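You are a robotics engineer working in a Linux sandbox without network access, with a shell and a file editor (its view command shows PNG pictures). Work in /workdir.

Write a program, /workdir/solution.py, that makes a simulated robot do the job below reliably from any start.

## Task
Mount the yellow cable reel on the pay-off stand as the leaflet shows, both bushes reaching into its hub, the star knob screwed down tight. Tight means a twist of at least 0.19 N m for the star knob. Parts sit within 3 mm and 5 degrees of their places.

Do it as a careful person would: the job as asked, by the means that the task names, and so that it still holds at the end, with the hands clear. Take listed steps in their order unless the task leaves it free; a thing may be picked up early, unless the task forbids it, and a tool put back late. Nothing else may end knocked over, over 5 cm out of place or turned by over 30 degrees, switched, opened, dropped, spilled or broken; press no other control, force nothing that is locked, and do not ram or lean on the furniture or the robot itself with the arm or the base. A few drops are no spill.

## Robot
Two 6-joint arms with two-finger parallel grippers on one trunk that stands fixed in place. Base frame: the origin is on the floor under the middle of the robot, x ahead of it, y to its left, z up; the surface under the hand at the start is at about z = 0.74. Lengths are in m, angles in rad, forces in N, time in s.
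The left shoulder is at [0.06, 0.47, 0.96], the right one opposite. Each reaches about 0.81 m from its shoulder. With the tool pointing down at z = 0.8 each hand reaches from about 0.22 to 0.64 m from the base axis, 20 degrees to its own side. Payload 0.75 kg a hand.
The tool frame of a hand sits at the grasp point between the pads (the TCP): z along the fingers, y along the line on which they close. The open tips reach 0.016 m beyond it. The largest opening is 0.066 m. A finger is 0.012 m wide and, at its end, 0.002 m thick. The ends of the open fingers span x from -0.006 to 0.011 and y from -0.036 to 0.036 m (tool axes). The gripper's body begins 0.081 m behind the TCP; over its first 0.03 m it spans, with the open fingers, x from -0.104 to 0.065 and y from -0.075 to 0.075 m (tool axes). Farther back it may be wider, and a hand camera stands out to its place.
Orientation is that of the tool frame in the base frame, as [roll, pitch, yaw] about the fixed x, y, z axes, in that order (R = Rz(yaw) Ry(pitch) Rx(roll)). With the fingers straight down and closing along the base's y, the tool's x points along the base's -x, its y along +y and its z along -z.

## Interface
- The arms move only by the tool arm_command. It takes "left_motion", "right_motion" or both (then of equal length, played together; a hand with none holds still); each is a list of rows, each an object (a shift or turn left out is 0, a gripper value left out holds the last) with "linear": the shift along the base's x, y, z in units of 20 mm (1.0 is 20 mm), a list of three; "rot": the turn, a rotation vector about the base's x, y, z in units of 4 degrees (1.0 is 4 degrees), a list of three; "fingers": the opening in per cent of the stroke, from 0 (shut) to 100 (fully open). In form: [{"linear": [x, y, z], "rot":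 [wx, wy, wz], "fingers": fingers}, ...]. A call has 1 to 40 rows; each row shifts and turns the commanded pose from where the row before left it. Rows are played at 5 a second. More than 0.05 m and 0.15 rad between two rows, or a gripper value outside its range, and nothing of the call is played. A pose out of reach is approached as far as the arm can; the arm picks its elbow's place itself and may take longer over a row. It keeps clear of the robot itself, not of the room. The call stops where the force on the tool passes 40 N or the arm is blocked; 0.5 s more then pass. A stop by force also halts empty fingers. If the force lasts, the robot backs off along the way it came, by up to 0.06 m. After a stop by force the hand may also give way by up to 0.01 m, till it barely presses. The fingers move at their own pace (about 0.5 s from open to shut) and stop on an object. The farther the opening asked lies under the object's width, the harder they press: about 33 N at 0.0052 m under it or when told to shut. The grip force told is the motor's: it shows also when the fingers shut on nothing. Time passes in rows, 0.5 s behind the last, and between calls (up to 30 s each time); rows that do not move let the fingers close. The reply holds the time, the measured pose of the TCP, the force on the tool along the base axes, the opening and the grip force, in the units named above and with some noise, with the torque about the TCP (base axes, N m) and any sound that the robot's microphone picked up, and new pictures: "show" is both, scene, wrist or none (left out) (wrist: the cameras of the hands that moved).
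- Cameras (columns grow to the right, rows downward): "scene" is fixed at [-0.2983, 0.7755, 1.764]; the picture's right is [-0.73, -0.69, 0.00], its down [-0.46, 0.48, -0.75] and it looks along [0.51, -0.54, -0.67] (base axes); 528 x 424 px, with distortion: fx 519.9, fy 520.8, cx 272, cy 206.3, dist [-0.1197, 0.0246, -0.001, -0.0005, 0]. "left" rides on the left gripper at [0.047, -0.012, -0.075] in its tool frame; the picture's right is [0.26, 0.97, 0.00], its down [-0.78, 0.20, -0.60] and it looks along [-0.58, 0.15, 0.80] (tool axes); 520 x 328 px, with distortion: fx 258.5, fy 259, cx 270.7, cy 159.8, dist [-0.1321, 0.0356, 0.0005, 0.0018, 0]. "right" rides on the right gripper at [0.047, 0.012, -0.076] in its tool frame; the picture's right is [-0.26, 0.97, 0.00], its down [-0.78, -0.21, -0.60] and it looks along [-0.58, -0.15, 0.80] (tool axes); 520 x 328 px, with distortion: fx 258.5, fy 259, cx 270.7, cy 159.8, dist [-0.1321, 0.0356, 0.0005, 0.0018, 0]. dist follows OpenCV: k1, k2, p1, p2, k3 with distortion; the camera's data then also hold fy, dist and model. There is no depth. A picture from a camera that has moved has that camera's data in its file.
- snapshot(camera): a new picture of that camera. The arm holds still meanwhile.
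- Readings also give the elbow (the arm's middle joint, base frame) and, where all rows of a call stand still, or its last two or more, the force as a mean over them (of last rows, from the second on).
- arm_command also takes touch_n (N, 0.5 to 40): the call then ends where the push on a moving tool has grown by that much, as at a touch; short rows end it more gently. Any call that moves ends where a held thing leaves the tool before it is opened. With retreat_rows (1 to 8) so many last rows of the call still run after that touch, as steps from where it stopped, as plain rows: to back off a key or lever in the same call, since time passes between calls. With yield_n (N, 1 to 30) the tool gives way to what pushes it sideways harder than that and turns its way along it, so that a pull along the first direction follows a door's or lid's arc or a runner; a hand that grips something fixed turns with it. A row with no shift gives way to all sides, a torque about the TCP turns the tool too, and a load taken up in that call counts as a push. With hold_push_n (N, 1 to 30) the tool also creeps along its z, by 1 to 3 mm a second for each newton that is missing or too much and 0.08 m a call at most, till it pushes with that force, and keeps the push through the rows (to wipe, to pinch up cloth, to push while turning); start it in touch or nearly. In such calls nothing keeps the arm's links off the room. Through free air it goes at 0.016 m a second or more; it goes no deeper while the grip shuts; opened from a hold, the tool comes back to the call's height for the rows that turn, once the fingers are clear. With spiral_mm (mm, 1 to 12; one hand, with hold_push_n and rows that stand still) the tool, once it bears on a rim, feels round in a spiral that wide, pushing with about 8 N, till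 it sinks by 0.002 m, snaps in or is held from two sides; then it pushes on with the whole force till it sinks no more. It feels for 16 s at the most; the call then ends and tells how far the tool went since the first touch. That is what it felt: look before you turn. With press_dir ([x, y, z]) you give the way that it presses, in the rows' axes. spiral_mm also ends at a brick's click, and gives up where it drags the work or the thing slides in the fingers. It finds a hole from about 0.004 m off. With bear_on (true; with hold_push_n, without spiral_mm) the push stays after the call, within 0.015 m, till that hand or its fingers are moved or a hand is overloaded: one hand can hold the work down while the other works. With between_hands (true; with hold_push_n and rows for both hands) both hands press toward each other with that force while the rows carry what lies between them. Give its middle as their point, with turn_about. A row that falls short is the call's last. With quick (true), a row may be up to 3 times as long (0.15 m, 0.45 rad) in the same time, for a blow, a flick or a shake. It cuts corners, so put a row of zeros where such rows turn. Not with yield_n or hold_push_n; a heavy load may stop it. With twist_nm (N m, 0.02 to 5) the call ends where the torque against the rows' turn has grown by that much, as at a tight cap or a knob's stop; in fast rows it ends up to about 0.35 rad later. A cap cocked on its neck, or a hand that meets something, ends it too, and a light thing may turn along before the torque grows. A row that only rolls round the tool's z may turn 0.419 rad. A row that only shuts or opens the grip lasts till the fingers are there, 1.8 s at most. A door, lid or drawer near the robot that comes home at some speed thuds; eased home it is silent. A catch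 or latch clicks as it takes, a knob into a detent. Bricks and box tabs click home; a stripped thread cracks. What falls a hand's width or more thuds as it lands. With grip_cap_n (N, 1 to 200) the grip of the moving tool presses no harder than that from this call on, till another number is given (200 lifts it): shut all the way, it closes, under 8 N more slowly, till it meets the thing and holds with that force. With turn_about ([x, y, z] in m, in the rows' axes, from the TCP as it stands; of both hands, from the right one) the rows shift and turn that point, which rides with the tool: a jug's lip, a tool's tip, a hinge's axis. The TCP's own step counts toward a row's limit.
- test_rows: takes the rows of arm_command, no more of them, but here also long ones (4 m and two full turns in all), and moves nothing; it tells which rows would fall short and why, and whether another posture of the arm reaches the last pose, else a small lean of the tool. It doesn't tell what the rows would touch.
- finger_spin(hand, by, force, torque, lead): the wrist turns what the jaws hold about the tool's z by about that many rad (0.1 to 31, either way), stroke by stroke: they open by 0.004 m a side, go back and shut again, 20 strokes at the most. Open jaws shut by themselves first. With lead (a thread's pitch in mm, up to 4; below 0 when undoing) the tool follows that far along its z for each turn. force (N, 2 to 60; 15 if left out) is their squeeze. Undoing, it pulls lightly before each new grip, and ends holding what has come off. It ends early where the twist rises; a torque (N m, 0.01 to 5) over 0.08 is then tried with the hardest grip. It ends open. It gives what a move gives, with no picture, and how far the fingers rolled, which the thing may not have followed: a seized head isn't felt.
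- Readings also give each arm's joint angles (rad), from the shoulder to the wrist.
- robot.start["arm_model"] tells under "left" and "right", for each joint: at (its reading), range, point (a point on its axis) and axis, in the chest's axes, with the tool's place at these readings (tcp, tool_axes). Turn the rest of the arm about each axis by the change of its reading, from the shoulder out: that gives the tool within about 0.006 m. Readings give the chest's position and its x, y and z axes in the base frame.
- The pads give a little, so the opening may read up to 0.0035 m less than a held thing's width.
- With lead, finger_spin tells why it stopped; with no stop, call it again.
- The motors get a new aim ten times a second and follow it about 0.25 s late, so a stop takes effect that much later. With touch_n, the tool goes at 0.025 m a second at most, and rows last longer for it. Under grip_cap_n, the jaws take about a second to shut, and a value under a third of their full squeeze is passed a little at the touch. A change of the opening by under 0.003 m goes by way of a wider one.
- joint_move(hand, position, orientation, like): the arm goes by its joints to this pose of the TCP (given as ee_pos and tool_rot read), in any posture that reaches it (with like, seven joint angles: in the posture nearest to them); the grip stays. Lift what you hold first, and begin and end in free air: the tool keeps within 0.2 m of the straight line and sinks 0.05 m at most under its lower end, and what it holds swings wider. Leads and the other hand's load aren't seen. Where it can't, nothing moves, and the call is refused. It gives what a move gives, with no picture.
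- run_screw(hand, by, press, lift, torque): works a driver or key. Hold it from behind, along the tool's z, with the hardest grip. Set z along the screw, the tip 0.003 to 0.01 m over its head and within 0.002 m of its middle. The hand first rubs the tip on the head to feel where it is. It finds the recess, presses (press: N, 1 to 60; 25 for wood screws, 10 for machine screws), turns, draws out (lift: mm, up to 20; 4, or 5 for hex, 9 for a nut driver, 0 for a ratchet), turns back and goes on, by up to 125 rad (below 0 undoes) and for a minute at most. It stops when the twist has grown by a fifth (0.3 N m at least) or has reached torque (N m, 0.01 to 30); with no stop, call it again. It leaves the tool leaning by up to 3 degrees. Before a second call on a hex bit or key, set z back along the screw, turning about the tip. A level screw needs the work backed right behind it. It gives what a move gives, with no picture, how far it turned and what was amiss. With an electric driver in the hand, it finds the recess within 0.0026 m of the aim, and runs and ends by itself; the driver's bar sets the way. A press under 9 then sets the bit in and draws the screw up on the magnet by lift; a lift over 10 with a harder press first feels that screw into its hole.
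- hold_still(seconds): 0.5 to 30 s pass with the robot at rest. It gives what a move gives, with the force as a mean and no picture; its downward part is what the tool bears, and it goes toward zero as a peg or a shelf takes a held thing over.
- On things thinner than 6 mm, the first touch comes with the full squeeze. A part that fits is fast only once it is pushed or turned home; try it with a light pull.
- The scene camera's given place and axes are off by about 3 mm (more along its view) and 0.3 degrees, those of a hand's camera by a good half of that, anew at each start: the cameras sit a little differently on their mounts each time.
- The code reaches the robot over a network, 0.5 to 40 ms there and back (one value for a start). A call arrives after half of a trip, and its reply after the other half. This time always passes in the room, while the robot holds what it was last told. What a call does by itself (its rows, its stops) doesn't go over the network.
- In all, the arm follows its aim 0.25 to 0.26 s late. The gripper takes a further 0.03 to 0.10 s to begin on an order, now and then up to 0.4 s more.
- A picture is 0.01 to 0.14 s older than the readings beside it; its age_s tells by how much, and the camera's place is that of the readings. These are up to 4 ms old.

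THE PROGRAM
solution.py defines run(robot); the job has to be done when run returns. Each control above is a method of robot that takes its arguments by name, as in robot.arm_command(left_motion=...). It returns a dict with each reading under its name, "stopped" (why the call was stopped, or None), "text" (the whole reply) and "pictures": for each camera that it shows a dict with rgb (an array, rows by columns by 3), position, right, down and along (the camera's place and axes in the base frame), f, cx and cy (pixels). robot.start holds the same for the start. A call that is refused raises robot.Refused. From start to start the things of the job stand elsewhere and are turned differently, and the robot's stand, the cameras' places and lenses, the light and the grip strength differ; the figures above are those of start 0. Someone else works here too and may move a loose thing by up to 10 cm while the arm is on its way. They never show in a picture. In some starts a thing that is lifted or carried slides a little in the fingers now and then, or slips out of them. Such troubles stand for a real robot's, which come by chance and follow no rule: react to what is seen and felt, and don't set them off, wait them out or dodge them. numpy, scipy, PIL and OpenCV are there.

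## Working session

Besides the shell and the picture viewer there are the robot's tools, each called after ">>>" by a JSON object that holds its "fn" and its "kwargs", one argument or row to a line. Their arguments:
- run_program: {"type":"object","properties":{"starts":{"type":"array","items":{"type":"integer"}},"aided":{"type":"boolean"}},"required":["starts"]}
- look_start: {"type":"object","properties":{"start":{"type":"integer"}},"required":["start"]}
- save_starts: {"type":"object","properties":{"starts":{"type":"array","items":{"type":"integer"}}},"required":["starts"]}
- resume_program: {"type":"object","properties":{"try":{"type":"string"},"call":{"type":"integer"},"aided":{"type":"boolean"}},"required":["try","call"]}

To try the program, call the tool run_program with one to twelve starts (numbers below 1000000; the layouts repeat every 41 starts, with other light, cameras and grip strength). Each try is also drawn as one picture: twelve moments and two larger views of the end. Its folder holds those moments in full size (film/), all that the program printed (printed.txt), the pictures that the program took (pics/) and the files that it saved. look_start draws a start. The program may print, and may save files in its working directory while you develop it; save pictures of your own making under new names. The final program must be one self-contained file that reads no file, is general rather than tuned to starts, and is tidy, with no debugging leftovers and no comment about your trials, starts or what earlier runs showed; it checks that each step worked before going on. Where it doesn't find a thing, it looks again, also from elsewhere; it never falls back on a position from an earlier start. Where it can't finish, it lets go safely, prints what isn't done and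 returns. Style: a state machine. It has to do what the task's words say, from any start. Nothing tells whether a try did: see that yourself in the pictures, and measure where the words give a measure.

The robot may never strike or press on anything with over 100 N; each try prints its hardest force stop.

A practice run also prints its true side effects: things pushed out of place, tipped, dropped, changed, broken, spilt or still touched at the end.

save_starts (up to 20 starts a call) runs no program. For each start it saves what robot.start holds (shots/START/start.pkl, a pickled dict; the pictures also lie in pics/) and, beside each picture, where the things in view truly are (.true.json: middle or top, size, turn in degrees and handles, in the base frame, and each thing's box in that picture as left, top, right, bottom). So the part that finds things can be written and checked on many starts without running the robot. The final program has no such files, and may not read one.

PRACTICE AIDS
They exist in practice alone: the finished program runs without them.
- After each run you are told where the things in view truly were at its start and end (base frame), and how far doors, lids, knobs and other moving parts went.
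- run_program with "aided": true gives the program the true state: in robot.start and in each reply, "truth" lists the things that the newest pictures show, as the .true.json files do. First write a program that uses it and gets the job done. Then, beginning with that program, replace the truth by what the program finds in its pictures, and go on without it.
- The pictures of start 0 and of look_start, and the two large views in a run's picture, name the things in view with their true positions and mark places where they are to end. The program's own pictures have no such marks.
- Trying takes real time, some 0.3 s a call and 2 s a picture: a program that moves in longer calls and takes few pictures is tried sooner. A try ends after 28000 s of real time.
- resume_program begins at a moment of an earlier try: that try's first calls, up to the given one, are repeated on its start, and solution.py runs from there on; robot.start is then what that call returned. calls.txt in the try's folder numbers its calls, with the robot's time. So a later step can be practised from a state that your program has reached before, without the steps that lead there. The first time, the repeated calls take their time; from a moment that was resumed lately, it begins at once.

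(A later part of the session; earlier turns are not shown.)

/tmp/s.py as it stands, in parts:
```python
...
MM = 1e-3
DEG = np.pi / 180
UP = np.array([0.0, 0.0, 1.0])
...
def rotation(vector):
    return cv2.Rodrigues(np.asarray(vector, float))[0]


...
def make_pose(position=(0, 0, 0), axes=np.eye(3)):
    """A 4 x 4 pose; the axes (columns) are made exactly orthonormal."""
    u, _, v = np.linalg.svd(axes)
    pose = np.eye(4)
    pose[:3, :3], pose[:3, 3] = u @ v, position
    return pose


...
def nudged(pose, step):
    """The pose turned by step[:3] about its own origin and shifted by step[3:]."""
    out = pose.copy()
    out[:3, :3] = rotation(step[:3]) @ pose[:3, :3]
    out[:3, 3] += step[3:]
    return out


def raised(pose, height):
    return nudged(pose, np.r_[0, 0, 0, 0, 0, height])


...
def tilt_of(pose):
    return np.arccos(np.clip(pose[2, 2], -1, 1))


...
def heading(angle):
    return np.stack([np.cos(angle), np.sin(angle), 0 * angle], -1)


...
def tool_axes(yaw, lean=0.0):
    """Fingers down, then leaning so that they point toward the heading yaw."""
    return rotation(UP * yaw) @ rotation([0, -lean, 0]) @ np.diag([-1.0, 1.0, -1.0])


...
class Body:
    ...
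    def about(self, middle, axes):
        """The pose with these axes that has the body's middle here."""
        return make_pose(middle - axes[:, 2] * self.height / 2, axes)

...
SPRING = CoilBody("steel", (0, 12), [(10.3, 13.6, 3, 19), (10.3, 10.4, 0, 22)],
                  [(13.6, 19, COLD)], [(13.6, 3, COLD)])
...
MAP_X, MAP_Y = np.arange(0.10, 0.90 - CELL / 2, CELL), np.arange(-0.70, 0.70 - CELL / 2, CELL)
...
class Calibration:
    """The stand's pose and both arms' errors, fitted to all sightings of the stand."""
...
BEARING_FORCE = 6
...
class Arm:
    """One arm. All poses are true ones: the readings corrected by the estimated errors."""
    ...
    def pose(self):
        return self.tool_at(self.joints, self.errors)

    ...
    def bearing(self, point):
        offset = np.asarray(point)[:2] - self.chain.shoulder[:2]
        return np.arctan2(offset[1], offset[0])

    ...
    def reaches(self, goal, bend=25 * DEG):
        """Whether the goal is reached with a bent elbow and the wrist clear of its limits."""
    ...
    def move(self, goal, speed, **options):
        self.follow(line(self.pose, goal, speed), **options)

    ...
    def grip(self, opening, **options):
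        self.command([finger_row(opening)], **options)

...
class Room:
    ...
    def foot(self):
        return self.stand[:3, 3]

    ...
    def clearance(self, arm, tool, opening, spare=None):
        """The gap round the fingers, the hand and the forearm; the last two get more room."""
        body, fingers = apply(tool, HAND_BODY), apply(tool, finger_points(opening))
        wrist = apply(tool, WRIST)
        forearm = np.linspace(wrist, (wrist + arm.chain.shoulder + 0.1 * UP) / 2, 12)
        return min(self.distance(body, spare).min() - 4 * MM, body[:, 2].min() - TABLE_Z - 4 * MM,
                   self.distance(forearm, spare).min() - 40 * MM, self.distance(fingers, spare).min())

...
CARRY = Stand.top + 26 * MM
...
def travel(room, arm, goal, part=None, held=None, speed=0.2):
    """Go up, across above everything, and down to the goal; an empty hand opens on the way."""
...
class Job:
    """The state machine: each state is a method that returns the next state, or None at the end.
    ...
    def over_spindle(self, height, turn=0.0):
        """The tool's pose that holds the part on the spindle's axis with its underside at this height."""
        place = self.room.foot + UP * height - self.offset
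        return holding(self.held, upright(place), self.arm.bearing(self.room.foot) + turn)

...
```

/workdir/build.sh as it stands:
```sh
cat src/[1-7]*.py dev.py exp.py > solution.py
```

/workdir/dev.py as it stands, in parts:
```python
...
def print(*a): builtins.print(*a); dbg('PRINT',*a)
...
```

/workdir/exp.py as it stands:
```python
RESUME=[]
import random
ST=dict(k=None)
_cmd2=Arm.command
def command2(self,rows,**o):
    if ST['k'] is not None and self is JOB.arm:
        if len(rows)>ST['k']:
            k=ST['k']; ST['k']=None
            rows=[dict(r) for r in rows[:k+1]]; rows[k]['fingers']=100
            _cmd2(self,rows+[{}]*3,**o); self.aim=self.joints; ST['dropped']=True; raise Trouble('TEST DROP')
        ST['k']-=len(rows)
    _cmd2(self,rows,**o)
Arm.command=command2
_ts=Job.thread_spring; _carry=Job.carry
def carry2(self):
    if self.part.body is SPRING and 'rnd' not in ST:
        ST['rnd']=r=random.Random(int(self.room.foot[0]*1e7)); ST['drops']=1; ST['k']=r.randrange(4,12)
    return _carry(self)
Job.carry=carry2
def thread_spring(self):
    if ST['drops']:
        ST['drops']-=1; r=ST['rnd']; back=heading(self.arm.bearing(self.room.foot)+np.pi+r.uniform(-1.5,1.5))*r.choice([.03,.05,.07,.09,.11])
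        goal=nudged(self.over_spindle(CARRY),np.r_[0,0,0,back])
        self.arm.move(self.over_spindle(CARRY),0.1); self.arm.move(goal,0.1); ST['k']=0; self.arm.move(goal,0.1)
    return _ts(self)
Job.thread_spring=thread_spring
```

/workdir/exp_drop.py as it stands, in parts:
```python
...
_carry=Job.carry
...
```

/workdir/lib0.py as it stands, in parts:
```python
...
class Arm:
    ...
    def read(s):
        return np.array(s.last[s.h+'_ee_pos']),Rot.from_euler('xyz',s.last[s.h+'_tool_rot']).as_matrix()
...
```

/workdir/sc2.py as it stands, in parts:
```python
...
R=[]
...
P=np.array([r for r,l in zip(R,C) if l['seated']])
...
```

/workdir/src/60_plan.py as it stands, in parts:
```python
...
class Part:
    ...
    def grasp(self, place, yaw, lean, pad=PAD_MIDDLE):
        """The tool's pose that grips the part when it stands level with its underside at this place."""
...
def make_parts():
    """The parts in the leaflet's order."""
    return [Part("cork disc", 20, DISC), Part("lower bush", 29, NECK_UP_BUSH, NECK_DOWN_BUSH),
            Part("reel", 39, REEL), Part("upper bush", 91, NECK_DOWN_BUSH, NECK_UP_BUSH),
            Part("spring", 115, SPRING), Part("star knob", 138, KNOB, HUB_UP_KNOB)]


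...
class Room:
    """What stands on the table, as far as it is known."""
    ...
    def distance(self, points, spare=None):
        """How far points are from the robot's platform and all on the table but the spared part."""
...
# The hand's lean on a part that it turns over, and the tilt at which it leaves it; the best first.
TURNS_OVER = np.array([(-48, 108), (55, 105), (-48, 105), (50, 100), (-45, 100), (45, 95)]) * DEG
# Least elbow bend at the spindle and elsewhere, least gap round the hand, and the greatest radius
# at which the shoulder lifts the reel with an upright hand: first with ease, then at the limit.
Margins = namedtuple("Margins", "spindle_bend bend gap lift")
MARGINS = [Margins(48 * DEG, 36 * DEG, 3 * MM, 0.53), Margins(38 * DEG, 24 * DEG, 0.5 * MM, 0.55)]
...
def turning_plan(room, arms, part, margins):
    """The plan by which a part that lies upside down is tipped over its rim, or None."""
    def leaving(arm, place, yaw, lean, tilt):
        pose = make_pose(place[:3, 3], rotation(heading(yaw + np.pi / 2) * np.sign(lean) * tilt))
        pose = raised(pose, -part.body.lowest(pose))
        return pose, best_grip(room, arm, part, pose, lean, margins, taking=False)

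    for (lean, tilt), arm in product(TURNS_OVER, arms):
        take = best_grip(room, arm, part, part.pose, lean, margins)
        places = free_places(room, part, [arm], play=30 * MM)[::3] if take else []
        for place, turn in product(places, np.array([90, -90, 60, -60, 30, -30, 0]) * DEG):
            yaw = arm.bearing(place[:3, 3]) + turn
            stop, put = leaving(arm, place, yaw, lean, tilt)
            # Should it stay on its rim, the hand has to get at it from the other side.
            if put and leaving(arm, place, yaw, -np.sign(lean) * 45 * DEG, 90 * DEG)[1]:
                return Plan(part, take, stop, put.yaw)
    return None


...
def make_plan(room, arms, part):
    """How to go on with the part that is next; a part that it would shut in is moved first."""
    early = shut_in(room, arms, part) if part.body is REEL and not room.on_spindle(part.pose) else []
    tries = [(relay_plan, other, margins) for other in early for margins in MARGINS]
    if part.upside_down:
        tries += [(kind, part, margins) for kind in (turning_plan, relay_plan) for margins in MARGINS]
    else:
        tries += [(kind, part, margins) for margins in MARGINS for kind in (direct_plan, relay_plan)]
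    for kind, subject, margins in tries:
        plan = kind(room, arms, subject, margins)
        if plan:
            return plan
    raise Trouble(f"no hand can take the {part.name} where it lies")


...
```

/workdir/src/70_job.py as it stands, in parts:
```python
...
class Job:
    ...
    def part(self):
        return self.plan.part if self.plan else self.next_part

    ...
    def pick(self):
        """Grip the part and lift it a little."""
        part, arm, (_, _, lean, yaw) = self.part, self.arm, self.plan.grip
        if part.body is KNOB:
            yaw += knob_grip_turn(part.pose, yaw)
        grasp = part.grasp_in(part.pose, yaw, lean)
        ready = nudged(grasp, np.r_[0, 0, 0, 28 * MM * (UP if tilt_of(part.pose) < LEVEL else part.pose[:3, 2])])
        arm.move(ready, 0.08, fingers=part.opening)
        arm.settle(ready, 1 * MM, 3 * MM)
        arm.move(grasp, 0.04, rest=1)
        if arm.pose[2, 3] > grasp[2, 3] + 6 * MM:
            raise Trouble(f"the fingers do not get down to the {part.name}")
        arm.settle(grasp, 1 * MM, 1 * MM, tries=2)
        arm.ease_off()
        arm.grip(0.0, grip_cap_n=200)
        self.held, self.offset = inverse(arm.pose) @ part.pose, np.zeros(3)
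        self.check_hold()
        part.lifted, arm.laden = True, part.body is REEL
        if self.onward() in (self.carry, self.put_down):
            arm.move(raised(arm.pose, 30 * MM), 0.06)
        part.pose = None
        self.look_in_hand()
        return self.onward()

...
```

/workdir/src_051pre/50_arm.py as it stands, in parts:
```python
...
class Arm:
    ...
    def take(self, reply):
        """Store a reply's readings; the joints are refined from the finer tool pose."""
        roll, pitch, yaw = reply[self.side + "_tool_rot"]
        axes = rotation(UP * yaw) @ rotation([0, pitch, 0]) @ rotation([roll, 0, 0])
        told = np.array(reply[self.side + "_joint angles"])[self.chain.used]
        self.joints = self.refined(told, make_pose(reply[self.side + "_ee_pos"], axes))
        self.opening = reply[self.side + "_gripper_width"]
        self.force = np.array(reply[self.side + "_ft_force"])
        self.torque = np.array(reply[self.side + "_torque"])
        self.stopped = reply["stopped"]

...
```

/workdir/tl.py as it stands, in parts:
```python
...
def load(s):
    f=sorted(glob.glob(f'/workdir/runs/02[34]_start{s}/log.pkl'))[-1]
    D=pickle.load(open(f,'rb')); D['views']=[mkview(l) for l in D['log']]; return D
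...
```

>>> {"fn": "run_program", "kwargs": {
  "starts": [39,330,333,337,341,345,349,353,358,362,364,366],
  "aided": true
}}

```text
start 39: the program ran to its end; ended at 614 s after 356 calls; force stops 0; side effects: none; picture: runs/051_start39/film.png
truly, at the start (base frame, m): cork brake disc middle [0.344, 0.044, 0.744], turned 24.0 degrees; flanged bush middle [0.368, -0.261, 0.752], turned 66.0 degrees; yellow cable reel middle [0.469, 0.295, 0.773], turned -163.0 degrees; flanged bush middle [0.394, -0.126, 0.752], turned -83.0 degrees; brake spring middle [0.477, -0.111, 0.751], turned 34.0 degrees; star knob middle [0.479, -0.294, 0.752], turned -104.0 degrees
truly, at the end (base frame, m): yellow cable reel middle [0.497, 0.02, 0.812], turned -156.0 degrees; flanged bush middle [0.497, 0.02, 0.843], turned -79.0 degrees; brake spring middle [0.497, 0.02, 0.866], turned 6.0 degrees; star knob middle [0.497, 0.02, 0.89], turned -27.0 degrees
The cork disc is mounted.
Trouble: the lower bush is not where it was.
The lower bush is mounted.
The reel is mounted.
The upper bush is mounted.
Trouble: TEST DROP.
The spring is mounted.
The star knob is turned down with a twist of 0.68 N m.
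The reel is mounted and the star knob is tight.

start 330: the program ran to its end; ended at 639 s after 422 calls; force stops 0; side effects: none; picture: runs/051_start330/film.png
truly, at the start (base frame, m): cork brake disc middle [0.333, -0.039, 0.744], turned 22.0 degrees; flanged bush middle [0.34, -0.233, 0.752], turned -87.0 degrees; yellow cable reel middle [0.552, 0.244, 0.773], turned 0.0 degrees; flanged bush middle [0.557, -0.161, 0.752], turned -117.0 degrees; brake spring middle [0.354, -0.124, 0.751], turned 96.0 degrees; star knob middle [0.608, -0.262, 0.752], turned -94.0 degrees
truly, at the end (base frame, m): yellow cable reel middle [0.496, -0.03, 0.812], turned 5.0 degrees; flanged bush middle [0.497, -0.03, 0.843], turned -147.0 degrees; brake spring middle [0.366, -0.125, 0.753], turned 104.0 degrees; star knob middle [0.608, -0.262, 0.752], turned -94.0 degrees
Trouble: the cork disc is not where it was.
The cork disc is mounted.
The lower bush is mounted.
The reel is mounted.
The upper bush is mounted.
Trouble: TEST DROP.
Trouble: the spring is not in the fingers.
Trouble: TEST DROP.
Trouble: no hand can take the spring where it lies.
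Trouble: no hand can take the spring where it lies.
Trouble: no hand can take the spring where it lies.
Trouble: no hand can take the spring where it lies.
Trouble: no hand can take the spring where it lies.
Trouble: no hand can take the spring where it lies.
Trouble: no hand can take the spring where it lies.
Trouble: no hand can take the spring where it lies.
Trouble: no hand can take the spring where it lies.
Trouble: no hand can take the spring where it lies.
Trouble: no hand can take the spring where it lies.
Not done: spring, star knob.

start 333: the program ran to its end; ended at 768 s after 464 calls; force stops 0; side effects: none; picture: runs/051_start333/film.png
truly, at the start (base frame, m): cork brake disc middle [0.366, -0.183, 0.744], turned -58.0 degrees; flanged bush middle [0.347, -0.287, 0.752], turned -48.0 degrees; yellow cable reel middle [0.424, 0.426, 0.773], turned -145.0 degrees; flanged bush middle [0.373, 0.008, 0.752], turned -110.0 degrees; brake spring middle [0.453, -0.128, 0.751], turned -150.0 degrees; star knob middle [0.566, -0.088, 0.752], turned 129.0 degrees
truly, at the end (base frame, m): yellow cable reel middle [0.497, 0.12, 0.812], turned -176.0 degrees; flanged bush middle [0.497, 0.12, 0.843], turned -143.0 degrees; star knob middle [0.497, 0.12, 0.89], turned -158.0 degrees; orbit crank middle [0.477, -0.765, 0.753], turned -90.0 degrees
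The cork disc is mounted.
The lower bush is mounted.
The reel is mounted.
The upper bush is mounted.
Trouble: TEST DROP.
Trouble: TEST DROP.
The spring is mounted.
The star knob is turned down with a twist of 0.74 N m.
The reel is mounted and the star knob is tight.

start 337: the program ran to its end; ended at 716 s after 440 calls; force stops 0; side effects: none; picture: runs/051_start337/film.png
truly, at the start (base frame, m): cork brake disc middle [0.548, -0.226, 0.744], turned -106.0 degrees; flanged bush middle [0.428, -0.016, 0.752], turned 75.0 degrees; yellow cable reel middle [0.302, 0.323, 0.773], turned -90.0 degrees; flanged bush middle [0.329, -0.019, 0.752], turned -54.0 degrees; brake spring middle [0.519, -0.085, 0.751], turned -67.0 degrees; star knob middle [0.526, 0.124, 0.752], turned -124.0 degrees
truly, at the end (base frame, m): yellow cable reel middle [0.398, 0.12, 0.812], turned -105.0 degrees; flanged bush middle [0.398, 0.12, 0.843], turned -88.0 degrees; brake spring middle [0.428, 0.1, 0.855], turned -110.0 degrees; star knob middle [0.489, 0.334, 0.752], turned -123.0 degrees; orbit crank middle [0.377, -0.765, 0.753], turned -90.0 degrees
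The cork disc is mounted.
The lower bush is mounted.
The reel is mounted.
The upper bush is stuck above its seat.
The upper bush is mounted.
Trouble: TEST DROP.
Trouble: TEST DROP.
The spring is not on the spindle.
Trouble: no hand can take the spring where it lies.
Trouble: no hand can take the spring where it lies.
Trouble: no hand can take the spring where it lies.
Trouble: no hand can take the spring where it lies.
Trouble: no hand can take the spring where it lies.
Trouble: no hand can take the spring where it lies.
Trouble: no hand can take the spring where it lies.
Trouble: no hand can take the spring where it lies.
Trouble: no hand can take the spring where it lies.
Trouble: no hand can take the spring where it lies.
Trouble: no hand can take the spring where it lies.
Trouble: no hand can take the spring where it lies.
Trouble: no hand can take the spring where it lies.
Not done: spring, star knob.

start 341: the program ran to its end; ended at 659 s after 381 calls; force stops 0; side effects: none; picture: runs/051_start341/film.png
truly, at the start (base frame, m): 
truly, at the end (base frame, m): yellow cable reel middle [0.397, -0.03, 0.812], turned 117.0 degrees; flanged bush middle [0.397, -0.03, 0.843], turned -34.0 degrees; brake spring middle [0.397, -0.029, 0.866], turned 56.0 degrees; star knob middle [0.397, -0.03, 0.89], turned -142.0 degrees
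The cork disc is mounted.
The lower bush is mounted.
The reel is mounted.
The upper bush is stuck above its seat.
The upper bush is mounted.
Trouble: TEST DROP.
The spring is not on the spindle.
Trouble: TEST DROP.
The spring is mounted.
The star knob is turned down with a twist of 0.68 N m.
The reel is mounted and the star knob is tight.

start 345: the program ran to its end; ended at 425 s after 289 calls; force stops 0; side effects: none; picture: runs/051_start345/film.png
truly, at the start (base frame, m): cork brake disc middle [0.281, -0.055, 0.744], turned -55.0 degrees; flanged bush middle [0.618, -0.341, 0.752], turned -121.0 degrees; yellow cable reel middle [0.456, 0.229, 0.773], turned -149.0 degrees; flanged bush middle [0.511, -0.277, 0.752], turned -119.0 degrees; brake spring middle [0.492, -0.184, 0.751], turned 173.0 degrees; star knob middle [0.286, -0.235, 0.752], turned -106.0 degrees
truly, at the end (base frame, m): yellow cable reel middle [0.448, -0.03, 0.812], turned 159.0 degrees; star knob middle [0.286, -0.235, 0.752], turned -106.0 degrees
The cork disc is mounted.
The lower bush is mounted.
The reel is mounted.
The upper bush is mounted.
Trouble: TEST DROP.
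The spring is nowhere to be seen.
Not done: spring, star knob.

start 349: the program ran to its end; ended at 746 s after 429 calls; force stops 0; side effects: none; picture: runs/051_start349/film.png
truly, at the start (base frame, m): 
truly, at the end (base frame, m): yellow cable reel middle [0.447, 0.07, 0.812], turned 31.0 degrees; flanged bush middle [0.447, 0.07, 0.843], turned -109.0 degrees; brake spring middle [0.447, 0.07, 0.866], turned -43.0 degrees; star knob middle [0.447, 0.07, 0.89], turned -30.0 degrees
The cork disc is mounted.
The lower bush is mounted.
The reel is mounted.
The upper bush is mounted.
Trouble: the spring is not where it was.
Trouble: TEST DROP.
Trouble: TEST DROP.
The spring is mounted.
The star knob is turned down with a twist of 0.68 N m.
The reel is mounted and the star knob is tight.

start 353: the program ran to its end; ended at 829 s after 476 calls; force stops 0; side effects: none; picture: runs/051_start353/film.png
truly, at the start (base frame, m): 
truly, at the end (base frame, m): yellow cable reel middle [0.548, -0.03, 0.812], turned -115.0 degrees; flanged bush middle [0.547, -0.03, 0.843], turned -117.0 degrees; brake spring middle [0.547, -0.03, 0.866], turned 147.0 degrees; star knob middle [0.547, -0.03, 0.89], turned 118.0 degrees
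The cork disc is mounted.
The lower bush is mounted.
The reel is mounted.
The upper bush is stuck above its seat.
The upper bush is mounted.
Trouble: TEST DROP.
Trouble: TEST DROP.
Trouble: the fingers do not get down to the spring.
The spring is mounted.
The star knob is turned down with a twist of 0.91 N m.
The reel is mounted and the star knob is tight.

start 358: the program ran to its end; ended at 495 s after 344 calls; force stops 0; side effects: payoff spring on the floor; picture: runs/051_start358/film.png
truly, at the start (base frame, m): cork brake disc middle [0.311, -0.083, 0.744], turned 88.0 degrees; flanged bush middle [0.648, -0.106, 0.752], turned -51.0 degrees; yellow cable reel middle [0.483, 0.173, 0.773], turned -149.0 degrees; flanged bush middle [0.527, -0.262, 0.752], turned -82.0 degrees; brake spring middle [0.461, -0.189, 0.751], turned 148.0 degrees; star knob middle [0.449, -0.377, 0.752], turned -84.0 degrees
truly, at the end (base frame, m): yellow cable reel middle [0.497, -0.029, 0.812], turned -123.0 degrees; flanged bush middle [0.497, -0.03, 0.843], turned -81.0 degrees; star knob middle [0.449, -0.377, 0.752], turned -84.0 degrees
Trouble: the cork disc is not where it was.
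The cork disc is mounted.
The lower bush is mounted.
The reel is mounted.
The upper bush is mounted.
Trouble: TEST DROP.
The spring is not on the spindle.
Trouble: TEST DROP.
The spring is nowhere to be seen.
Not done: spring, star knob.

start 362: the program ran to its end; ended at 481 s after 329 calls; force stops 0; side effects: none; picture: runs/051_start362/film.png
truly, at the start (base frame, m): cork brake disc middle [0.472, -0.173, 0.744], turned -98.0 degrees; flanged bush middle [0.284, -0.222, 0.752], turned -35.0 degrees; yellow cable reel middle [0.49, 0.263, 0.773], turned 145.0 degrees; flanged bush middle [0.289, -0.13, 0.752], turned -106.0 degrees; brake spring middle [0.517, -0.065, 0.751], turned -76.0 degrees; star knob middle [0.426, -0.312, 0.752], turned -85.0 degrees
truly, at the end (base frame, m): yellow cable reel middle [0.447, 0.071, 0.812], turned 124.0 degrees; flanged bush middle [0.447, 0.07, 0.843], turned -59.0 degrees; brake spring middle [0.608, 0.04, 0.751], turned 29.0 degrees; star knob middle [0.426, -0.312, 0.752], turned -85.0 degrees; orbit crank middle [0.427, -0.815, 0.753], turned -90.0 degrees
The cork disc is mounted.
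The lower bush is mounted.
The reel is mounted.
Trouble: the fingers do not get down to the upper bush.
The upper bush is mounted.
Trouble: TEST DROP.
The spring is not on the spindle.
Trouble: no hand can take the spring where it lies.
Trouble: no hand can take the spring where it lies.
Trouble: no hand can take the spring where it lies.
Trouble: no hand can take the spring where it lies.
Trouble: no hand can take the spring where it lies.
Trouble: no hand can take the spring where it lies.
Trouble: no hand can take the spring where it lies.
Trouble: no hand can take the spring where it lies.
Trouble: no hand can take the spring where it lies.
Trouble: no hand can take the spring where it lies.
Trouble: no hand can take the spring where it lies.
Trouble: no hand can take the spring where it lies.
Trouble: no hand can take the spring where it lies.
Not done: spring, star knob.

start 364: the program ran to its end; ended at 706 s after 396 calls; force stops 0; side effects: none; picture: runs/051_start364/film.png
truly, at the start (base frame, m): cork brake disc middle [0.322, -0.012, 0.744], turned 50.0 degrees; flanged bush middle [0.405, -0.198, 0.752], turned 85.0 degrees; yellow cable reel middle [0.323, 0.37, 0.773], turned -40.0 degrees; flanged bush middle [0.447, -0.047, 0.752], turned -122.0 degrees; brake spring middle [0.449, -0.121, 0.751], turned -157.0 degrees; star knob middle [0.241, -0.184, 0.752], turned 40.0 degrees
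truly, at the end (base frame, m): yellow cable reel middle [0.398, 0.119, 0.812], turned -61.0 degrees; flanged bush middle [0.397, 0.12, 0.843], turned -69.0 degrees; brake spring middle [0.397, 0.12, 0.866], turned 62.0 degrees; star knob middle [0.397, 0.12, 0.89], turned -45.0 degrees; orbit crank middle [0.377, -0.765, 0.753], turned -90.0 degrees
The cork disc is mounted.
The lower bush is mounted.
The reel is mounted.
The upper bush is stuck above its seat.
The upper bush is mounted.
Trouble: TEST DROP.
Trouble: TEST DROP.
The spring is mounted.
The star knob is turned down with a twist of 0.78 N m.
The reel is mounted and the star knob is tight.

start 366: the program ran to its end; ended at 434 s after 296 calls; force stops 0; side effects: payoff spring on the floor; picture: runs/051_start366/film.png
truly, at the start (base frame, m): cork brake disc middle [0.307, -0.149, 0.744], turned 28.0 degrees; flanged bush middle [0.472, -0.307, 0.752], turned -33.0 degrees; yellow cable reel middle [0.398, 0.304, 0.773], turned -160.0 degrees; flanged bush middle [0.444, -0.148, 0.752], turned -72.0 degrees; brake spring middle [0.336, -0.302, 0.751], turned -19.0 degrees; star knob middle [0.475, -0.059, 0.752], turned -173.0 degrees; pay-off leaflet middle [0.681, -0.027, 0.873], turned -94.0 degrees
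truly, at the end (base frame, m): yellow cable reel middle [0.447, 0.07, 0.812], turned 180.0 degrees; flanged bush middle [0.447, 0.07, 0.843], turned -17.0 degrees; star knob middle [0.475, -0.059, 0.752], turned -173.0 degrees; orbit crank middle [0.427, -0.815, 0.753], turned -90.0 degrees
The cork disc is mounted.
The lower bush is mounted.
The reel is mounted.
The upper bush is mounted.
Trouble: TEST DROP.
Trouble: TEST DROP.
The spring is nowhere to be seen.
Not done: spring, star knob.
```

```bash
cd /workdir; for s in 330 337 345 362; do echo == $s; awk '/TEST DROP/{n++} n>=1{print}' runs/051_start$s/dbg.txt | grep -v "watch stand\|RECOVER\|CHOOSE" | head -$([ $s = 330 ] && echo 42 || echo 9) | cut -c1-170; done; grep -B9 -A7 "do not get down" runs/051_start362/dbg.txt runs/051_start353/dbg.txt -h | cut -c1-190
```

```text
== 330
PRINT Trouble: TEST DROP.
203 t280 SEARCH
    214 SPACE spring n3 s0.69 t90 at[ 0.363 -0.093  0.751] 1s true [0.363, -0.094, 0.753] t90 y85.0
    plan spring right lean -45 turn -60 cost 8.4 at [ 0.374 -0.095  0.754] stop (array([ 0.475, -0.295,  0.74 ]), 0, -60)
214 t299 APPROACH
    217 COILS s0.78 d[-3.  -1.5  0. ] at[ 0.36  -0.095  0.754] true [0.363, -0.094, 0.753] t90 y85.0
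217 t305 PICK
    223 grip w26.8 F [-1.2 -3.1  1.2]
PRINT Trouble: the spring is not in the fingers.
   [stop 226] stopped in row 1 (right hand): the held thing left the tool; the commanded pose is now the measured one
228 t317 SEARCH
    239 SPACE spring n3 s0.82 t18 at[ 0.326 -0.088  0.751] 1s true [0.326, -0.09, 0.751] t0 y-1.0
    plan spring right lean 30 turn -30 cost 5.7 at [ 0.326 -0.088  0.74 ] stop None
239 t336 APPROACH
    242 approach spring s0.92 n61 d[ 1.5  0.5 -0.2] r[ 0.  0. -0.] at[-171.   -62.7   -0.2] tilt0.0 true [0.326, -0.09, 0.751] t0 y-1.0
242 t341 PICK
    245 grip w26.6 F [-2.2 -3.7  2.9]
    247 look_in_hand spring s0.69 n28 d[-0.9  0.7 -0.1] r[ 1.   3.9 -0.3] at[-171.3  -61.4   29.4] tilt3.9 true [0.327, -0.089, 0.781] t0 y0.0
    247 look_in_hand spring s0.79 n33 d[ 0.6  1.5 -3.2] r[ 0.2  9.1 -0.2] at[-169.8  -60.6   26.3] tilt8.9 true [0.327, -0.089, 0.781] t0 y0.0
247 t347 CARRY
PRINT Trouble: TEST DROP.
257 t358 SEARCH
    267 SPACE spring n3 s0.65 t90 at[ 0.368 -0.123  0.751] 1s true [0.366, -0.125, 0.753] t90 y104.0
PRINT Trouble: no hand can take the spring where it lies.
270 t380 SEARCH
    280 SPACE spring n3 s0.65 t90 at[ 0.366 -0.124  0.751] 1s true [0.366, -0.125, 0.753] t90 y104.0
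PRINT Trouble: no hand can take the spring where it lies.
283 t402 SEARCH
    296 SPACE spring n3 s0.00 t54 at[0.617 0.107 0.751] 3s true [0.366, -0.125, 0.753] t90 y104.0
    304 SPACE spring n3 s0.65 t90 at[ 0.367 -0.124  0.751] 2s true [0.366, -0.125, 0.753] t90 y104.0
PRINT Trouble: no hand can take the spring where it lies.
307 t443 SEARCH
    318 SPACE spring n3 s0.63 t90 at[ 0.368 -0.123  0.751] 2s true [0.366, -0.125, 0.753] t90 y104.0
PRINT Trouble: no hand can take the spring where it lies.
321 t466 SEARCH
    331 SPACE spring n3 s0.63 t90 at[ 0.368 -0.123  0.751] 1s true [0.366, -0.125, 0.753] t90 y104.0
PRINT Trouble: no hand can take the spring where it lies.
334 t488 SEARCH
    344 SPACE spring n3 s0.63 t90 at[ 0.368 -0.123  0.751] 1s true [0.366, -0.125, 0.753] t90 y104.0
PRINT Trouble: no hand can take the spring where it lies.
347 t510 SEARCH
    357 SPACE spring n3 s0.65 t90 at[ 0.367 -0.123  0.751] 1s true [0.366, -0.125, 0.753] t90 y104.0
== 337
PRINT Trouble: TEST DROP.
233 t348 SEARCH
    244 SPACE spring n3 s0.80 t18 at[ 0.524 -0.08   0.751] 1s true [0.519, -0.083, 0.751] t0 y-57.0
    plan spring right lean 45 turn 20 cost 7.0 at [ 0.524 -0.08   0.74 ] stop None
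244 t366 APPROACH
    247 approach spring s0.74 n49 d[-1.9 -2.6  1.8] r[ 0.1  0.  -0. ] at[ 124.1 -201.     1.8] tilt0.1 true [0.519, -0.083, 0.751] t0 y-57.0
247 t371 PICK
    252 grip w26.2 F [-2.6 -1.7  2.3]
    254 look_in_hand spring s0.80 n35 d[-1.7 -1.5  0.9] r[0.2 2.6 0.1] at[ 120.8 -202.5   27.4] tilt3.3 true [0.517, -0.082, 0.776] t1 y-56.0
== 345
PRINT Trouble: TEST DROP.
207 t281 SEARCH
    220 SPACE spring n3 s0.34 t72 at[0.477 0.073 0.751] 1s true [0.506, -0.165, 0.753] t90 y-144.0
    228 SPACE spring n3 s0.31 t72 at[0.456 0.063 0.751] 1s true [0.506, -0.165, 0.753] t90 y-144.0
    235 SPACE spring n3 s0.51 t36 at[0.469 0.012 0.856] 1s true [0.506, -0.165, 0.753] t90 y-144.0
    255 SPACE spring n3 s0.36 t72 at[ 0.465 -0.009  0.881] 1s true [0.506, -0.165, 0.753] t90 y-144.0
    261 SPACE spring n3 s0.54 t72 at[ 0.511 -0.165  0.751] 1s true [0.506, -0.165, 0.753] t90 y-144.0
PRINT The spring is nowhere to be seen.
288 t424 GIVE_UP
== 362
PRINT Trouble: TEST DROP.
225 t307 CHECK
PRINT The spring is not on the spindle.
231 t319 SEARCH
    243 SPACE spring n3 s0.77 t18 at[0.61  0.042 0.751] 1s true [0.608, 0.04, 0.751] t180 y29.0
PRINT Trouble: no hand can take the spring where it lies.
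246 t346 SEARCH
PRINT Trouble: no hand can take the spring where it lies.
253 t356 SEARCH
    153 watch stand s1.00 n72 d[-1.4 -3.1  1.5] r[-0.  0. -0.] at[ 0.5  0.6 -0.2] tilt0.0 
    153 find_on_spindle reel s0.89 n250 d[ 0.5  0.7 -1.1] r[-0.1  0.1 -0. ] at[ 0.5  0.7 37.9] tilt0.1 true [0.447, 0.071, 0.812] t0 y124.0
153 t209 JUDGE
PRINT The reel is mounted.
153 t209 CHOOSE
    plan upper bush left lean 30 turn -20 cost 5.5 at [ 0.289 -0.13   0.74 ] stop None
153 t209 APPROACH
    157 approach upper s0.96 n102 d[-0.3  0.   0.3] r[-0.1 -0.1 -0. ] at[-158.1 -202.6    0.3] tilt0.1 true [0.289, -0.13, 0.752] t180 y-106.0
157 t220 PICK
PRINT Trouble: the fingers do not get down to the upper bush.
163 t227 RECOVER
166 t230 SEARCH
171 t237 CHOOSE
    plan upper bush left lean 30 turn -20 cost 5.5 at [ 0.289 -0.132  0.74 ] stop None
171 t237 APPROACH
    174 approach upper s0.96 n102 d[-0.1  0.2  0.5] r[-0.2 -0.  -0. ] at[-158.  -202.5    0.5] tilt0.2 true [0.289, -0.13, 0.752] t180 y-106.0
174 t243 PICK
--
PRINT Trouble: TEST DROP.
267 t381 RECOVER
270 t384 SEARCH
    281 SPACE spring n3 s0.77 t18 at[ 0.499 -0.004  0.856] 1s true [0.502, -0.003, 0.856] t0 y119.0
281 t405 CHOOSE
    plan spring right lean 45 turn -50 cost 10.7 at [ 0.499 -0.004  0.845] stop None
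281 t405 APPROACH
    285 COILS s0.73 d[-1.5  1.5  0. ] at[ 0.498 -0.002  0.856] true [0.502, -0.003, 0.856] t0 y119.0
285 t415 PICK
PRINT Trouble: the fingers do not get down to the spring.
289 t420 RECOVER
292 t423 SEARCH
    306 SPACE spring n3 s0.03 t90 at[0.526 0.101 0.751] 1s true [0.502, -0.003, 0.856] t0 y119.0
    313 SPACE spring n3 s0.46 t54 at[ 0.649 -0.056  0.856] 1s true [0.502, -0.003, 0.856] t0 y119.0
    320 SPACE spring n3 s0.76 t0 at[ 0.498 -0.002  0.856] 1s true [0.502, -0.003, 0.856] t0 y119.0
320 t474 CHOOSE
    plan spring right lean 40 turn -40 cost 10.3 at [ 0.498 -0.002  0.845] stop None
```

```bash
cd /workdir; grep -A1 -E "^--- (15[7-9]|16[0-3]|17[5-9]|18[0-2]) " runs/051_start362/replies.txt | grep -v "^--$" | paste - - | sed -E 's/left_//g; s/torque: [^|]*\|//; s/finger_force[^|]*\|//; s/gripper_width/w/' | cut -c1-250;  grep -A1 -E "^--- (28[5-9]) " runs/051_start353/replies.txt | grep -v "^--$" | paste - - | sed -E 's/right_//g; s/torque: [^|]*\|//; s/finger_force[^|]*\|//' | cut -c1-250; grep -A1 -E "^--- (22[0-6]) " runs/051_start330/replies.txt | grep -v "^--$" | paste - - | sed -E 's/right_//g; s/torque: [^|]*\|//; s/joint angles.*//' | cut -c1-250; grep -h "SPACE" runs/051_*/dbg.txt | awk '{print $5,$6}' | sort | uniq -c | awk '{printf "%s:%s(%s) ",$2,$3,$1}'; echo; grep -h "plan spring.*stop (" runs/051_*/dbg.txt
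```

```text
--- 157 arm_command {'motion': 1, 'show': 'wrist'}	t: 220.0 | ee_pos: [0.2821, -0.11, 0.8125] | tool_rot: [3.138, 0.529, 1.604] | ft_force: [0.5, -1.7, 2.4] | mean force: [0.31, -1.06, 2.11] |  w: 0.0663 |  joint angles: [1.143, 0.819, 0.0, 1.225, 0.
--- 158 arm_command {'motion': 3}	t: 221.3 | ee_pos: [0.283, -0.1347, 0.7989] | tool_rot: [3.133, 0.536, 1.607] | ft_force: [-3.6, 8.3, 0.9] |  w: 0.0663 |  joint angles: [1.162, 0.92, 0.0, 1.077, 0.291, 0.66, -0.555] | left joints allow a turn about
--- 159 arm_command {'motion': 2}	t: 222.2 | ee_pos: [0.2836, -0.1369, 0.8002] | tool_rot: [3.126, 0.541, 1.611] | ft_force: [-2.3, 6.0, 2.4] |  w: 0.0663 |  joint angles: [1.166, 0.922, 0.0, 1.07, 0.281, 0.653, -0.541] | left joints allow a turn abo
--- 160 arm_command {'motion': 2}	t: 223.1 | ee_pos: [0.282, -0.1352, 0.7989] | tool_rot: [3.13, 0.532, 1.604] | ft_force: [-3.5, 7.2, 0.7] |  w: 0.0663 |  joint angles: [1.166, 0.922, 0.0, 1.072, 0.284, 0.661, -0.55] | left joints allow a turn about
--- 161 arm_command {'motion': 2}	t: 224.1 | ee_pos: [0.2826, -0.1376, 0.8004] | tool_rot: [3.126, 0.545, 1.604] | ft_force: [-1.5, 4.0, 1.8] |  w: 0.0663 |  joint angles: [1.166, 0.922, 0.0, 1.072, 0.291, 0.651, -0.557] | left joints allow a turn ab
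--- 162 arm_command {'motion': 2}	t: 225.0 | ee_pos: [0.2819, -0.1368, 0.7999] | tool_rot: [3.129, 0.539, 1.604] | ft_force: [-0.2, 1.7, 0.1] |  w: 0.0663 |  joint angles: [1.166, 0.922, 0.0, 1.072, 0.291, 0.658, -0.557] | left joints allow a turn ab
--- 163 arm_command {'motion': 5}	t: 226.6 | ee_pos: [0.2827, -0.1404, 0.7805] | tool_rot: [3.129, 0.545, 1.601] | ft_force: [-0.7, 1.2, 1.8] |  w: 0.0663 |  joint angles: [1.166, 0.969, 0.0, 1.049, 0.307, 0.63, -0.574] | left joints allow a turn abo
--- 175 arm_command {'motion': 3}	t: 243.9 | ee_pos: [0.283, -0.1365, 0.8002] | tool_rot: [3.127, 0.531, 1.602] | ft_force: [-3.3, 7.6, 1.1] |  w: 0.0663 |  joint angles: [1.166, 0.925, 0.0, 1.056, 0.278, 0.675, -0.546] | left joints allow a turn abo
--- 176 arm_command {'motion': 5}	t: 245.5 | ee_pos: [0.2802, -0.1392, 0.7744] | tool_rot: [3.133, 0.536, 1.597] | ft_force: [-0.9, 3.7, 2.1] |  w: 0.0663 |  joint angles: [1.169, 0.977, 0.0, 1.051, 0.307, 0.63, -0.578] | left joints allow a turn abo
--- 177 arm_command {'motion': 2}	t: 246.4 | ee_pos: [0.2825, -0.1361, 0.7724] | tool_rot: [3.131, 0.522, 1.601] | ft_force: [-3.8, 7.8, 1.5] |  w: 0.0663 |  joint angles: [1.166, 0.979, 0.0, 1.051, 0.293, 0.641, -0.567] | left joints allow a turn ab
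--- 178 arm_command {'motion': 1, 'grip_cap_n': 200}	t: 247.9 | ee_pos: [0.283, -0.1366, 0.7725] | tool_rot: [3.128, 0.525, 1.6] | ft_force: [-0.3, 0.1, 2.2] | mean force: [-1.49, 2.94, 1.8] |  w: 0.0494 |  joint angles: [1.166, 0.979, 0.0, 1.049, 0.
--- 179 arm_command {'motion': 3}	t: 249.1 | ee_pos: [0.2836, -0.135, 0.7973] | tool_rot: [3.133, 0.513, 1.606] | ft_force: [0.9, -1.2, -4.3] |  w: 0.0494 |  joint angles: [1.164, 0.935, 0.0, 1.042, 0.267, 0.696, -0.536] | left joints allow a turn ab
--- 180 arm_command {'motion': 1, 'show': 'wrist'}	t: 249.8 | ee_pos: [0.2837, -0.1352, 0.7979] | tool_rot: [3.131, 0.513, 1.604] | ft_force: [1.1, -1.1, -4.9] | mean force: [0.02, -0.53, -3.96] |  w: 0.0494 |  joint angles: [1.164, 0.935, 0.0, 1.042
--- 181 arm_command {'motion': 7}	t: 251.9 | ee_pos: [0.2893, -0.1373, 0.9498] | tool_rot: [3.122, 0.518, 1.616] | ft_force: [1.5, -0.1, -3.3] |  w: 0.0494 |  joint angles: [1.161, 0.787, 0.0, 0.803, 0.182, 1.063, -0.408] | left joints allow a turn a
--- 182 arm_command {'motion': 7}	t: 253.9 | ee_pos: [0.4381, 0.0676, 0.9546] | tool_rot: [3.131, 0.527, 2.36] | ft_force: [5.5, -7.2, -0.7] |  w: 0.0494 |  joint angles: [0.829, 0.377, 0.0, 1.499, -0.051, 0.742, 0.075] | left joints allow a turn abo
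--- 285 arm_command {'motion': 1, 'show': 'wrist'}	t: 414.9 | ee_pos: [0.4721, -0.0038, 0.8989] | tool_rot: [3.134, 0.78, 3.082] | ft_force: [0.4, 1.0, 2.4] | mean force: [0.45, 0.96, 2.37] |  gripper_width: 0.0661 |  joint angles: [1.049, 0.806, 0.0
--- 286 arm_command {'motion': 3}	t: 416.3 | ee_pos: [0.5008, -0.0026, 0.8953] | tool_rot: [3.126, 0.786, 3.082] | ft_force: [-5.3, -9.3, 0.3] |  gripper_width: 0.0462 |  joint angles: [1.005, 0.873, 0.0, 0.935, -0.791, 1.033, 1.374] | right joints a
--- 287 arm_command {'motion': 2}	t: 417.4 | ee_pos: [0.4986, 0.0003, 0.8949] | tool_rot: [3.13, 0.784, 3.093] | ft_force: [2.3, 3.8, 0.6] |  gripper_width: 0.0462 |  joint angles: [1.011, 0.874, 0.0, 0.932, -0.789, 1.033, 1.368] | right joints allow
--- 288 arm_command {'motion': 2}	t: 418.3 | ee_pos: [0.4982, -0.0009, 0.894] | tool_rot: [3.129, 0.782, 3.086] | ft_force: [2.3, 3.4, 1.1] |  gripper_width: 0.0462 |  joint angles: [1.011, 0.874, 0.0, 0.934, -0.789, 1.038, 1.375] | right joints allo
--- 289 arm_command {'motion': 5}	t: 419.8 | ee_pos: [0.4979, -0.001, 0.876] | tool_rot: [3.122, 0.787, 3.074] | ft_force: [0.7, 1.3, 3.0] |  gripper_width: 0.0462 |  joint angles: [1.012, 0.897, 0.0, 0.958, -0.813, 1.007, 1.424] | right joints allow
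--- 220 arm_command {'motion': 5}	t: 308.9 | ee_pos: [0.356, -0.0977, 0.761] | tool_rot: [3.12, 0.789, 2.965] | ft_force: [-2.4, -5.0, 2.6] |  gripper_width: 0.0457 | finger_force: 0.0 | 
--- 221 arm_command {'motion': 2}	t: 309.8 | ee_pos: [0.3565, -0.0966, 0.7607] | tool_rot: [3.119, 0.787, 2.964] | ft_force: [-1.3, -5.7, 2.9] |  gripper_width: 0.0457 | finger_force: 0.0 | 
--- 222 arm_command {'motion': 2}	t: 310.7 | ee_pos: [0.3574, -0.0975, 0.7606] | tool_rot: [3.117, 0.785, 2.958] | ft_force: [-1.2, -2.6, 0.9] |  gripper_width: 0.0457 | finger_force: 0.1 | 
--- 223 arm_command {'motion': 1, 'grip_cap_n': 200}	t: 311.6 | ee_pos: [0.3579, -0.0971, 0.7609] | tool_rot: [3.117, 0.789, 2.958] | ft_force: [-1.2, -3.1, 1.2] | mean force: [-0.8, -2.06, 1.28] |  gripper_width: 0.0268 | finger_force: 32.8 | 
--- 224 arm_command {'motion': 3}	t: 312.8 | ee_pos: [0.358, -0.0971, 0.7905] | tool_rot: [3.117, 0.789, 2.958] | ft_force: [3.1, 5.5, -4.5] |  gripper_width: 0.0278 | finger_force: 0.1 | 
--- 225 arm_command {'motion': 1, 'show': 'wrist'}	t: 313.5 | ee_pos: [0.358, -0.0973, 0.7907] | tool_rot: [3.117, 0.789, 2.958] | ft_force: [2.7, 5.6, -3.7] | mean force: [2.44, 5.88, -4.67] |  gripper_width: 0.0001 | finger_force: 26.0 | 
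--- 226 arm_command {'motion': 1}	t: 314.2 | ee_pos: [0.3577, -0.0976, 0.7905] | tool_rot: [3.119, 0.787, 2.958] | ft_force: [-0.9, -2.0, -0.1] | mean force: [2.09, 5.25, -5.14] |  gripper_width: 0.0001 | finger_force: 26.0 | 
s0.00:t54(1) s0.00:t72(1) s0.03:t90(1) s0.20:t72(1) s0.29:t36(1) s0.29:t54(1) s0.31:t72(1) s0.32:t54(1) s0.34:t72(1) s0.35:t72(1) s0.36:t72(1) s0.39:t54(1) s0.39:t72(1) s0.46:t54(1) s0.50:t72(1) s0.51:t36(1) s0.51:t54(1) s0.51:t72(2) s0.54:t72(1) s0.57:t72(1) s0.60:t72(7) s0.60:t90(1) s0.61:t72(3) s0.63:t72(1) s0.63:t90(4) s0.64:t72(1) s0.65:t90(5) s0.66:t90(1) s0.67:t90(1) s0.69:t90(1) s0.76:t0(1) s0.77:t18(2) s0.79:t18(1) s0.80:t0(1) s0.80:t18(3) s0.81:t18(1) s0.82:t18(2) s0.84:t18(1) s0.86:t18(2) s0.87:t18(1) 
    plan spring right lean -45 turn -60 cost 8.4 at [ 0.374 -0.095  0.754] stop (array([ 0.475, -0.295,  0.74 ]), 0, -60)
    plan spring right lean 0 turn 0 cost 2.0 at [ 0.453 -0.125  0.74 ] stop (array([0.295, 0.005, 0.74 ]), 0, 0)
    plan spring left lean -45 turn 90 cost 9.6 at [0.508 0.393 0.754] stop (array([0.49 , 0.335, 0.74 ]), 0, 60)
    plan spring left lean -45 turn 90 cost 9.7 at [0.503 0.398 0.754] stop (array([0.49 , 0.335, 0.74 ]), 0, 60)
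    plan spring left lean -45 turn 100 cost 9.1 at [0.501 0.397 0.754] stop (array([0.49 , 0.335, 0.74 ]), 0, 60)
```

```bash
cd /workdir; f=$(grep -l "at \[0.508 0.393" runs/051_*/dbg.txt); echo $f; grep -A34 "at \[0.508 0.393" $f | cut -c1-170; grep -h "SPACE" runs/051_start337/dbg.txt | sed -n 2,3p
```

```text
runs/051_start349/dbg.txt
    plan spring left lean -45 turn 90 cost 9.6 at [0.508 0.393 0.754] stop (array([0.49 , 0.335, 0.74 ]), 0, 60)
277 t396 APPROACH
    280 COILS s0.83 d[-4.5  5.   0. ] at[0.502 0.387 0.754] true [0.504, 0.387, 0.753] t90 y0.0
280 t403 CHOOSE
    plan spring left lean -45 turn 90 cost 9.7 at [0.503 0.398 0.754] stop (array([0.49 , 0.335, 0.74 ]), 0, 60)
280 t403 APPROACH
    284 COILS s0.83 d[-0.5 -0.5  0. ] at[0.501 0.386 0.754] true [0.504, 0.387, 0.753] t90 y0.0
284 t410 CHOOSE
    plan spring left lean -45 turn 100 cost 9.1 at [0.501 0.397 0.754] stop (array([0.49 , 0.335, 0.74 ]), 0, 60)
284 t410 APPROACH
    288 COILS s0.83 d[ 0.5 -2.5  0. ] at[0.502 0.384 0.754] true [0.504, 0.387, 0.753] t90 y0.0
288 t416 PICK
    294 grip w26.9 F [ 1.5 -0.7 -0.1]
    296 look_in_hand spring s0.63 n22 d[ 0.7 -2.4  3.5] r[3.8 0.1 0.1] at[ 60.5 326.1  46.2] tilt93.8 true [0.503, 0.388, 0.783] t90 y2.0
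    296 look_in_hand spring s0.86 n24 d[ 1.  -7.8  5.7] r[-4.8 -0.1 -2.3] at[ 60.8 320.7  48.4] tilt85.1 true [0.503, 0.388, 0.783] t90 y2.0
296 t425 PUT_DOWN
    300 look_in_hand spring s0.47 n15 d[-0.6 -3.  -1. ] r[ 0.1 -1.   0. ] at[ 45.5 265.4  29.8] tilt0.6 true [0.487, 0.336, 0.785] t1 y-12.0
    300 look_in_hand spring s0.96 n31 d[-3.1 -4.   0.4] r[-3.6 -3.1  0.1] at[ 43.  264.3  31.2] tilt4.8 true [0.487, 0.336, 0.785] t1 y-12.0
304 t439 CHOOSE
    plan spring left lean 15 turn 0 cost 3.5 at [0.49  0.335 0.74 ] stop None
304 t439 APPROACH
    308 approach spring s0.92 n60 d[-0.4  0.4  0.8] r[ 0.1 -0.  -0. ] at[ 48.2 268.9   0.8] tilt0.1 true [0.493, 0.339, 0.751] t0 y-13.0
308 t446 PICK
    315 grip w26.2 F [-0.3  0.3  3.2]
    317 look_in_hand spring s0.90 n31 d[-0.6  1.9  0.2] r[1.6 2.5 0. ] at[ 47.9 271.2  31.2] tilt3.3 true [0.493, 0.341, 0.781] t1 y-13.0
317 t456 CARRY
321 t462 THREAD_SPRING
    323 held at [ -0.8   1.4 139.1] F [-0.6  0.5  1.2] off [ 0. -0. -0.]
    326 held at [ -0.2   0.  120.3] F [ 3.  -1.5  1.7] off [ 0. -0. -0.]
328 t471 CHECK
    332 watch stand s1.00 n71 d[-1.1 -1.7  1.3] r[-0.  0. -0.] at[ 0.3  0.3 -0.3] tilt0.0 
332 t479 JUDGE
PRINT The spring is mounted.
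332 t479 CHOOSE
    plan star knob left lean 15 turn -42 cost 4.6 at [ 0.266 -0.047  0.74 ] stop None
    282 SPACE spring n3 s0.61 t72 at[0.433 0.1   0.856] 1s true [0.428, 0.1, 0.855] t65 y-110.0
    295 SPACE spring n3 s0.60 t72 at[0.433 0.1   0.856] 1s true [0.428, 0.1, 0.855] t65 y-110.0
```

```bash
cd /workdir; export MALLOC_TRIM_THRESHOLD_=1000000000 MALLOC_MMAP_THRESHOLD_=1000000000 OMP_NUM_THREADS=1 OPENBLAS_NUM_THREADS=1
cat > /tmp/e.py <<'E'
import sys; sys.path.insert(0,'/workdir'); from ed import sub
sub('70_job.py','if arm.pose[2, 3] > grasp[2, 3] + 6 * MM:','if arm.pose[2, 3] > grasp[2, 3] + 6 * MM and arm.force[2] > BEARING_FORCE:')
sub('60_plan.py','''(45, 95)]) * DEG
''','''(45, 95)]) * DEG
# The same for a part that lies on its side.
TURNS_UP = np.array([(-60, 15), (60, 15), (-75, 30), (75, 30), (-45, 25), (45, 25)]) * DEG
''','''    """The plan by which a part that lies upside down is tipped over its rim, or None."""''','''    """The plan by which a part that lies upside down or on its side is left to tip upright, or None."""''',
'product(TURNS_OVER, arms)','product(TURNS_OVER if part.upside_down else TURNS_UP, arms)',
'''for kind in (direct_plan, relay_plan)]
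''','''for kind in (direct_plan, relay_plan)]
        tries += [(turning_plan, part, margins) for margins in MARGINS if tilt_of(part.pose) > 45 * DEG]
''')
E
python /tmp/e.py
cat > pl1.py <<'E'
from v import *
def setup(run,k=-1):
    D=pickle.load(open(f'runs/{run}/log.pkl','rb'))
    class Rb: start=D['start']
    arms=[Arm(Rb,s) for s in('left','right')]; c=D['check'][sorted(q for q in D['check'] if q[1]=='choose')[k]]
    for a,d in zip(arms,c['arms']): a.errors=d['errors']
    room=Room(Calibration(arms),make_parts()); room.calibration.stand=c['stand']; room.leaflet=c['leaflet']; room.table_top=np.unpackbits(c['top']).reshape(len(MAP_X),-1)>0
    for p,(q,m) in zip(room.parts,c['parts']): p.pose,p.mounted=q,m
    return room,arms
def show(room,arms,P):
    t=time.time()
    try: p=make_plan(room,arms,P); return p.grip.arm.side,round(p.grip.lean/DEG),p.stop is not None and round(tilt_of(p.stop)/DEG),round(time.time()-t,1)
    except Trouble: return None
if __name__=='__main__':
  for s in (330,337,362):
    room,arms=setup(f'051_start{s}'); P=room.parts[4]; print(s,show(room,arms,P))
  rng=np.random.default_rng(0)
  for s in (330,362):
    room,arms=setup(f'051_start{s}'); P=room.parts[4]; R=[]
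    while len(R)<25:
        c=np.array([rng.uniform(.24,.6),rng.uniform(-.4,.1),.753])
        if room.distance(c[None],P)[0]<.013: continue
        a=rng.uniform(90,270)*DEG; P.pose=SPRING.about(c,rotation(heading(a+np.pi/2)*np.pi/2)); r=show(room,arms,P); R.append(r and r[1])
    print(R)
E
python pl1.py
```

```text
330 ('right', -60, 15, 0.9)
337 ('left', 75, 30, 1.6)
362 None
[-60, None, -45, None, 45, -75, -45, -75, -60, -45, -45, -75, -75, -75, -75, -45, -45, -75, -60, -60, -60, -75, -75, -45, -60]
[-60, -60, -60, -75, 75, -45, 75, None, None, None, -60, -45, -60, -60, -40, None, -75, -45, 75, -45, -60, -75, -45, None, None]
```

```bash
cd /workdir; python - <<'E'
s=open('exp_spring.py').read()
s=s[:s.index('_ts=Job')]+'''_ts=Job.thread_spring; _carry=Job.carry
def carry2(self):
    if self.part.body is SPRING and 'rnd' not in ST:
        ST['rnd']=r=random.Random(int(self.room.foot[0]*1e7)); ST['drops']=r.random()<.35
        if not ST['drops']:
            arm=self.arm; lean=self.plan.grip.lean; new=lean+55*DEG if lean<8*DEG else lean-55*DEG
            for t in [r.uniform(-100,100) for _ in range(60)]:
                goal=make_pose(arm.pose[:3,3]+.015*UP,tool_axes(arm.bearing(arm.pose[:3,3])+t*DEG,new))
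                if arm.reaches(goal) and arm.reaches(raised(goal,.14)) and self.room.clearance(arm,goal,.066,self.part)>.004:
                    travel(self.room,arm,goal,self.part,self.held); ST['k']=0; arm.move(goal,.1)
            ST['k']=r.randrange(8,11)
    return _carry(self)
Job.carry=carry2
def thread_spring(self):
    if ST['drops']:
        ST['drops']-=1; r=ST['rnd']; back=heading(self.arm.bearing(self.room.foot)+np.pi+r.uniform(-1.5,1.5))*r.choice([.028,.035,.045])
        goal=nudged(self.over_spindle(CARRY),np.r_[0,0,0,back])
        self.arm.move(self.over_spindle(CARRY),0.1); self.arm.move(goal,0.1); ST['k']=0; self.arm.move(goal,0.1)
    return _ts(self)
Job.thread_spring=thread_spring
'''
open('exp_spring3.py','w').write(s)
E
cat src/[1-7]*.py > /tmp/s.py; python lint.py /tmp/s.py; cp exp_spring3.py exp.py; sh build.sh
```

```text
unused local outline eye
```

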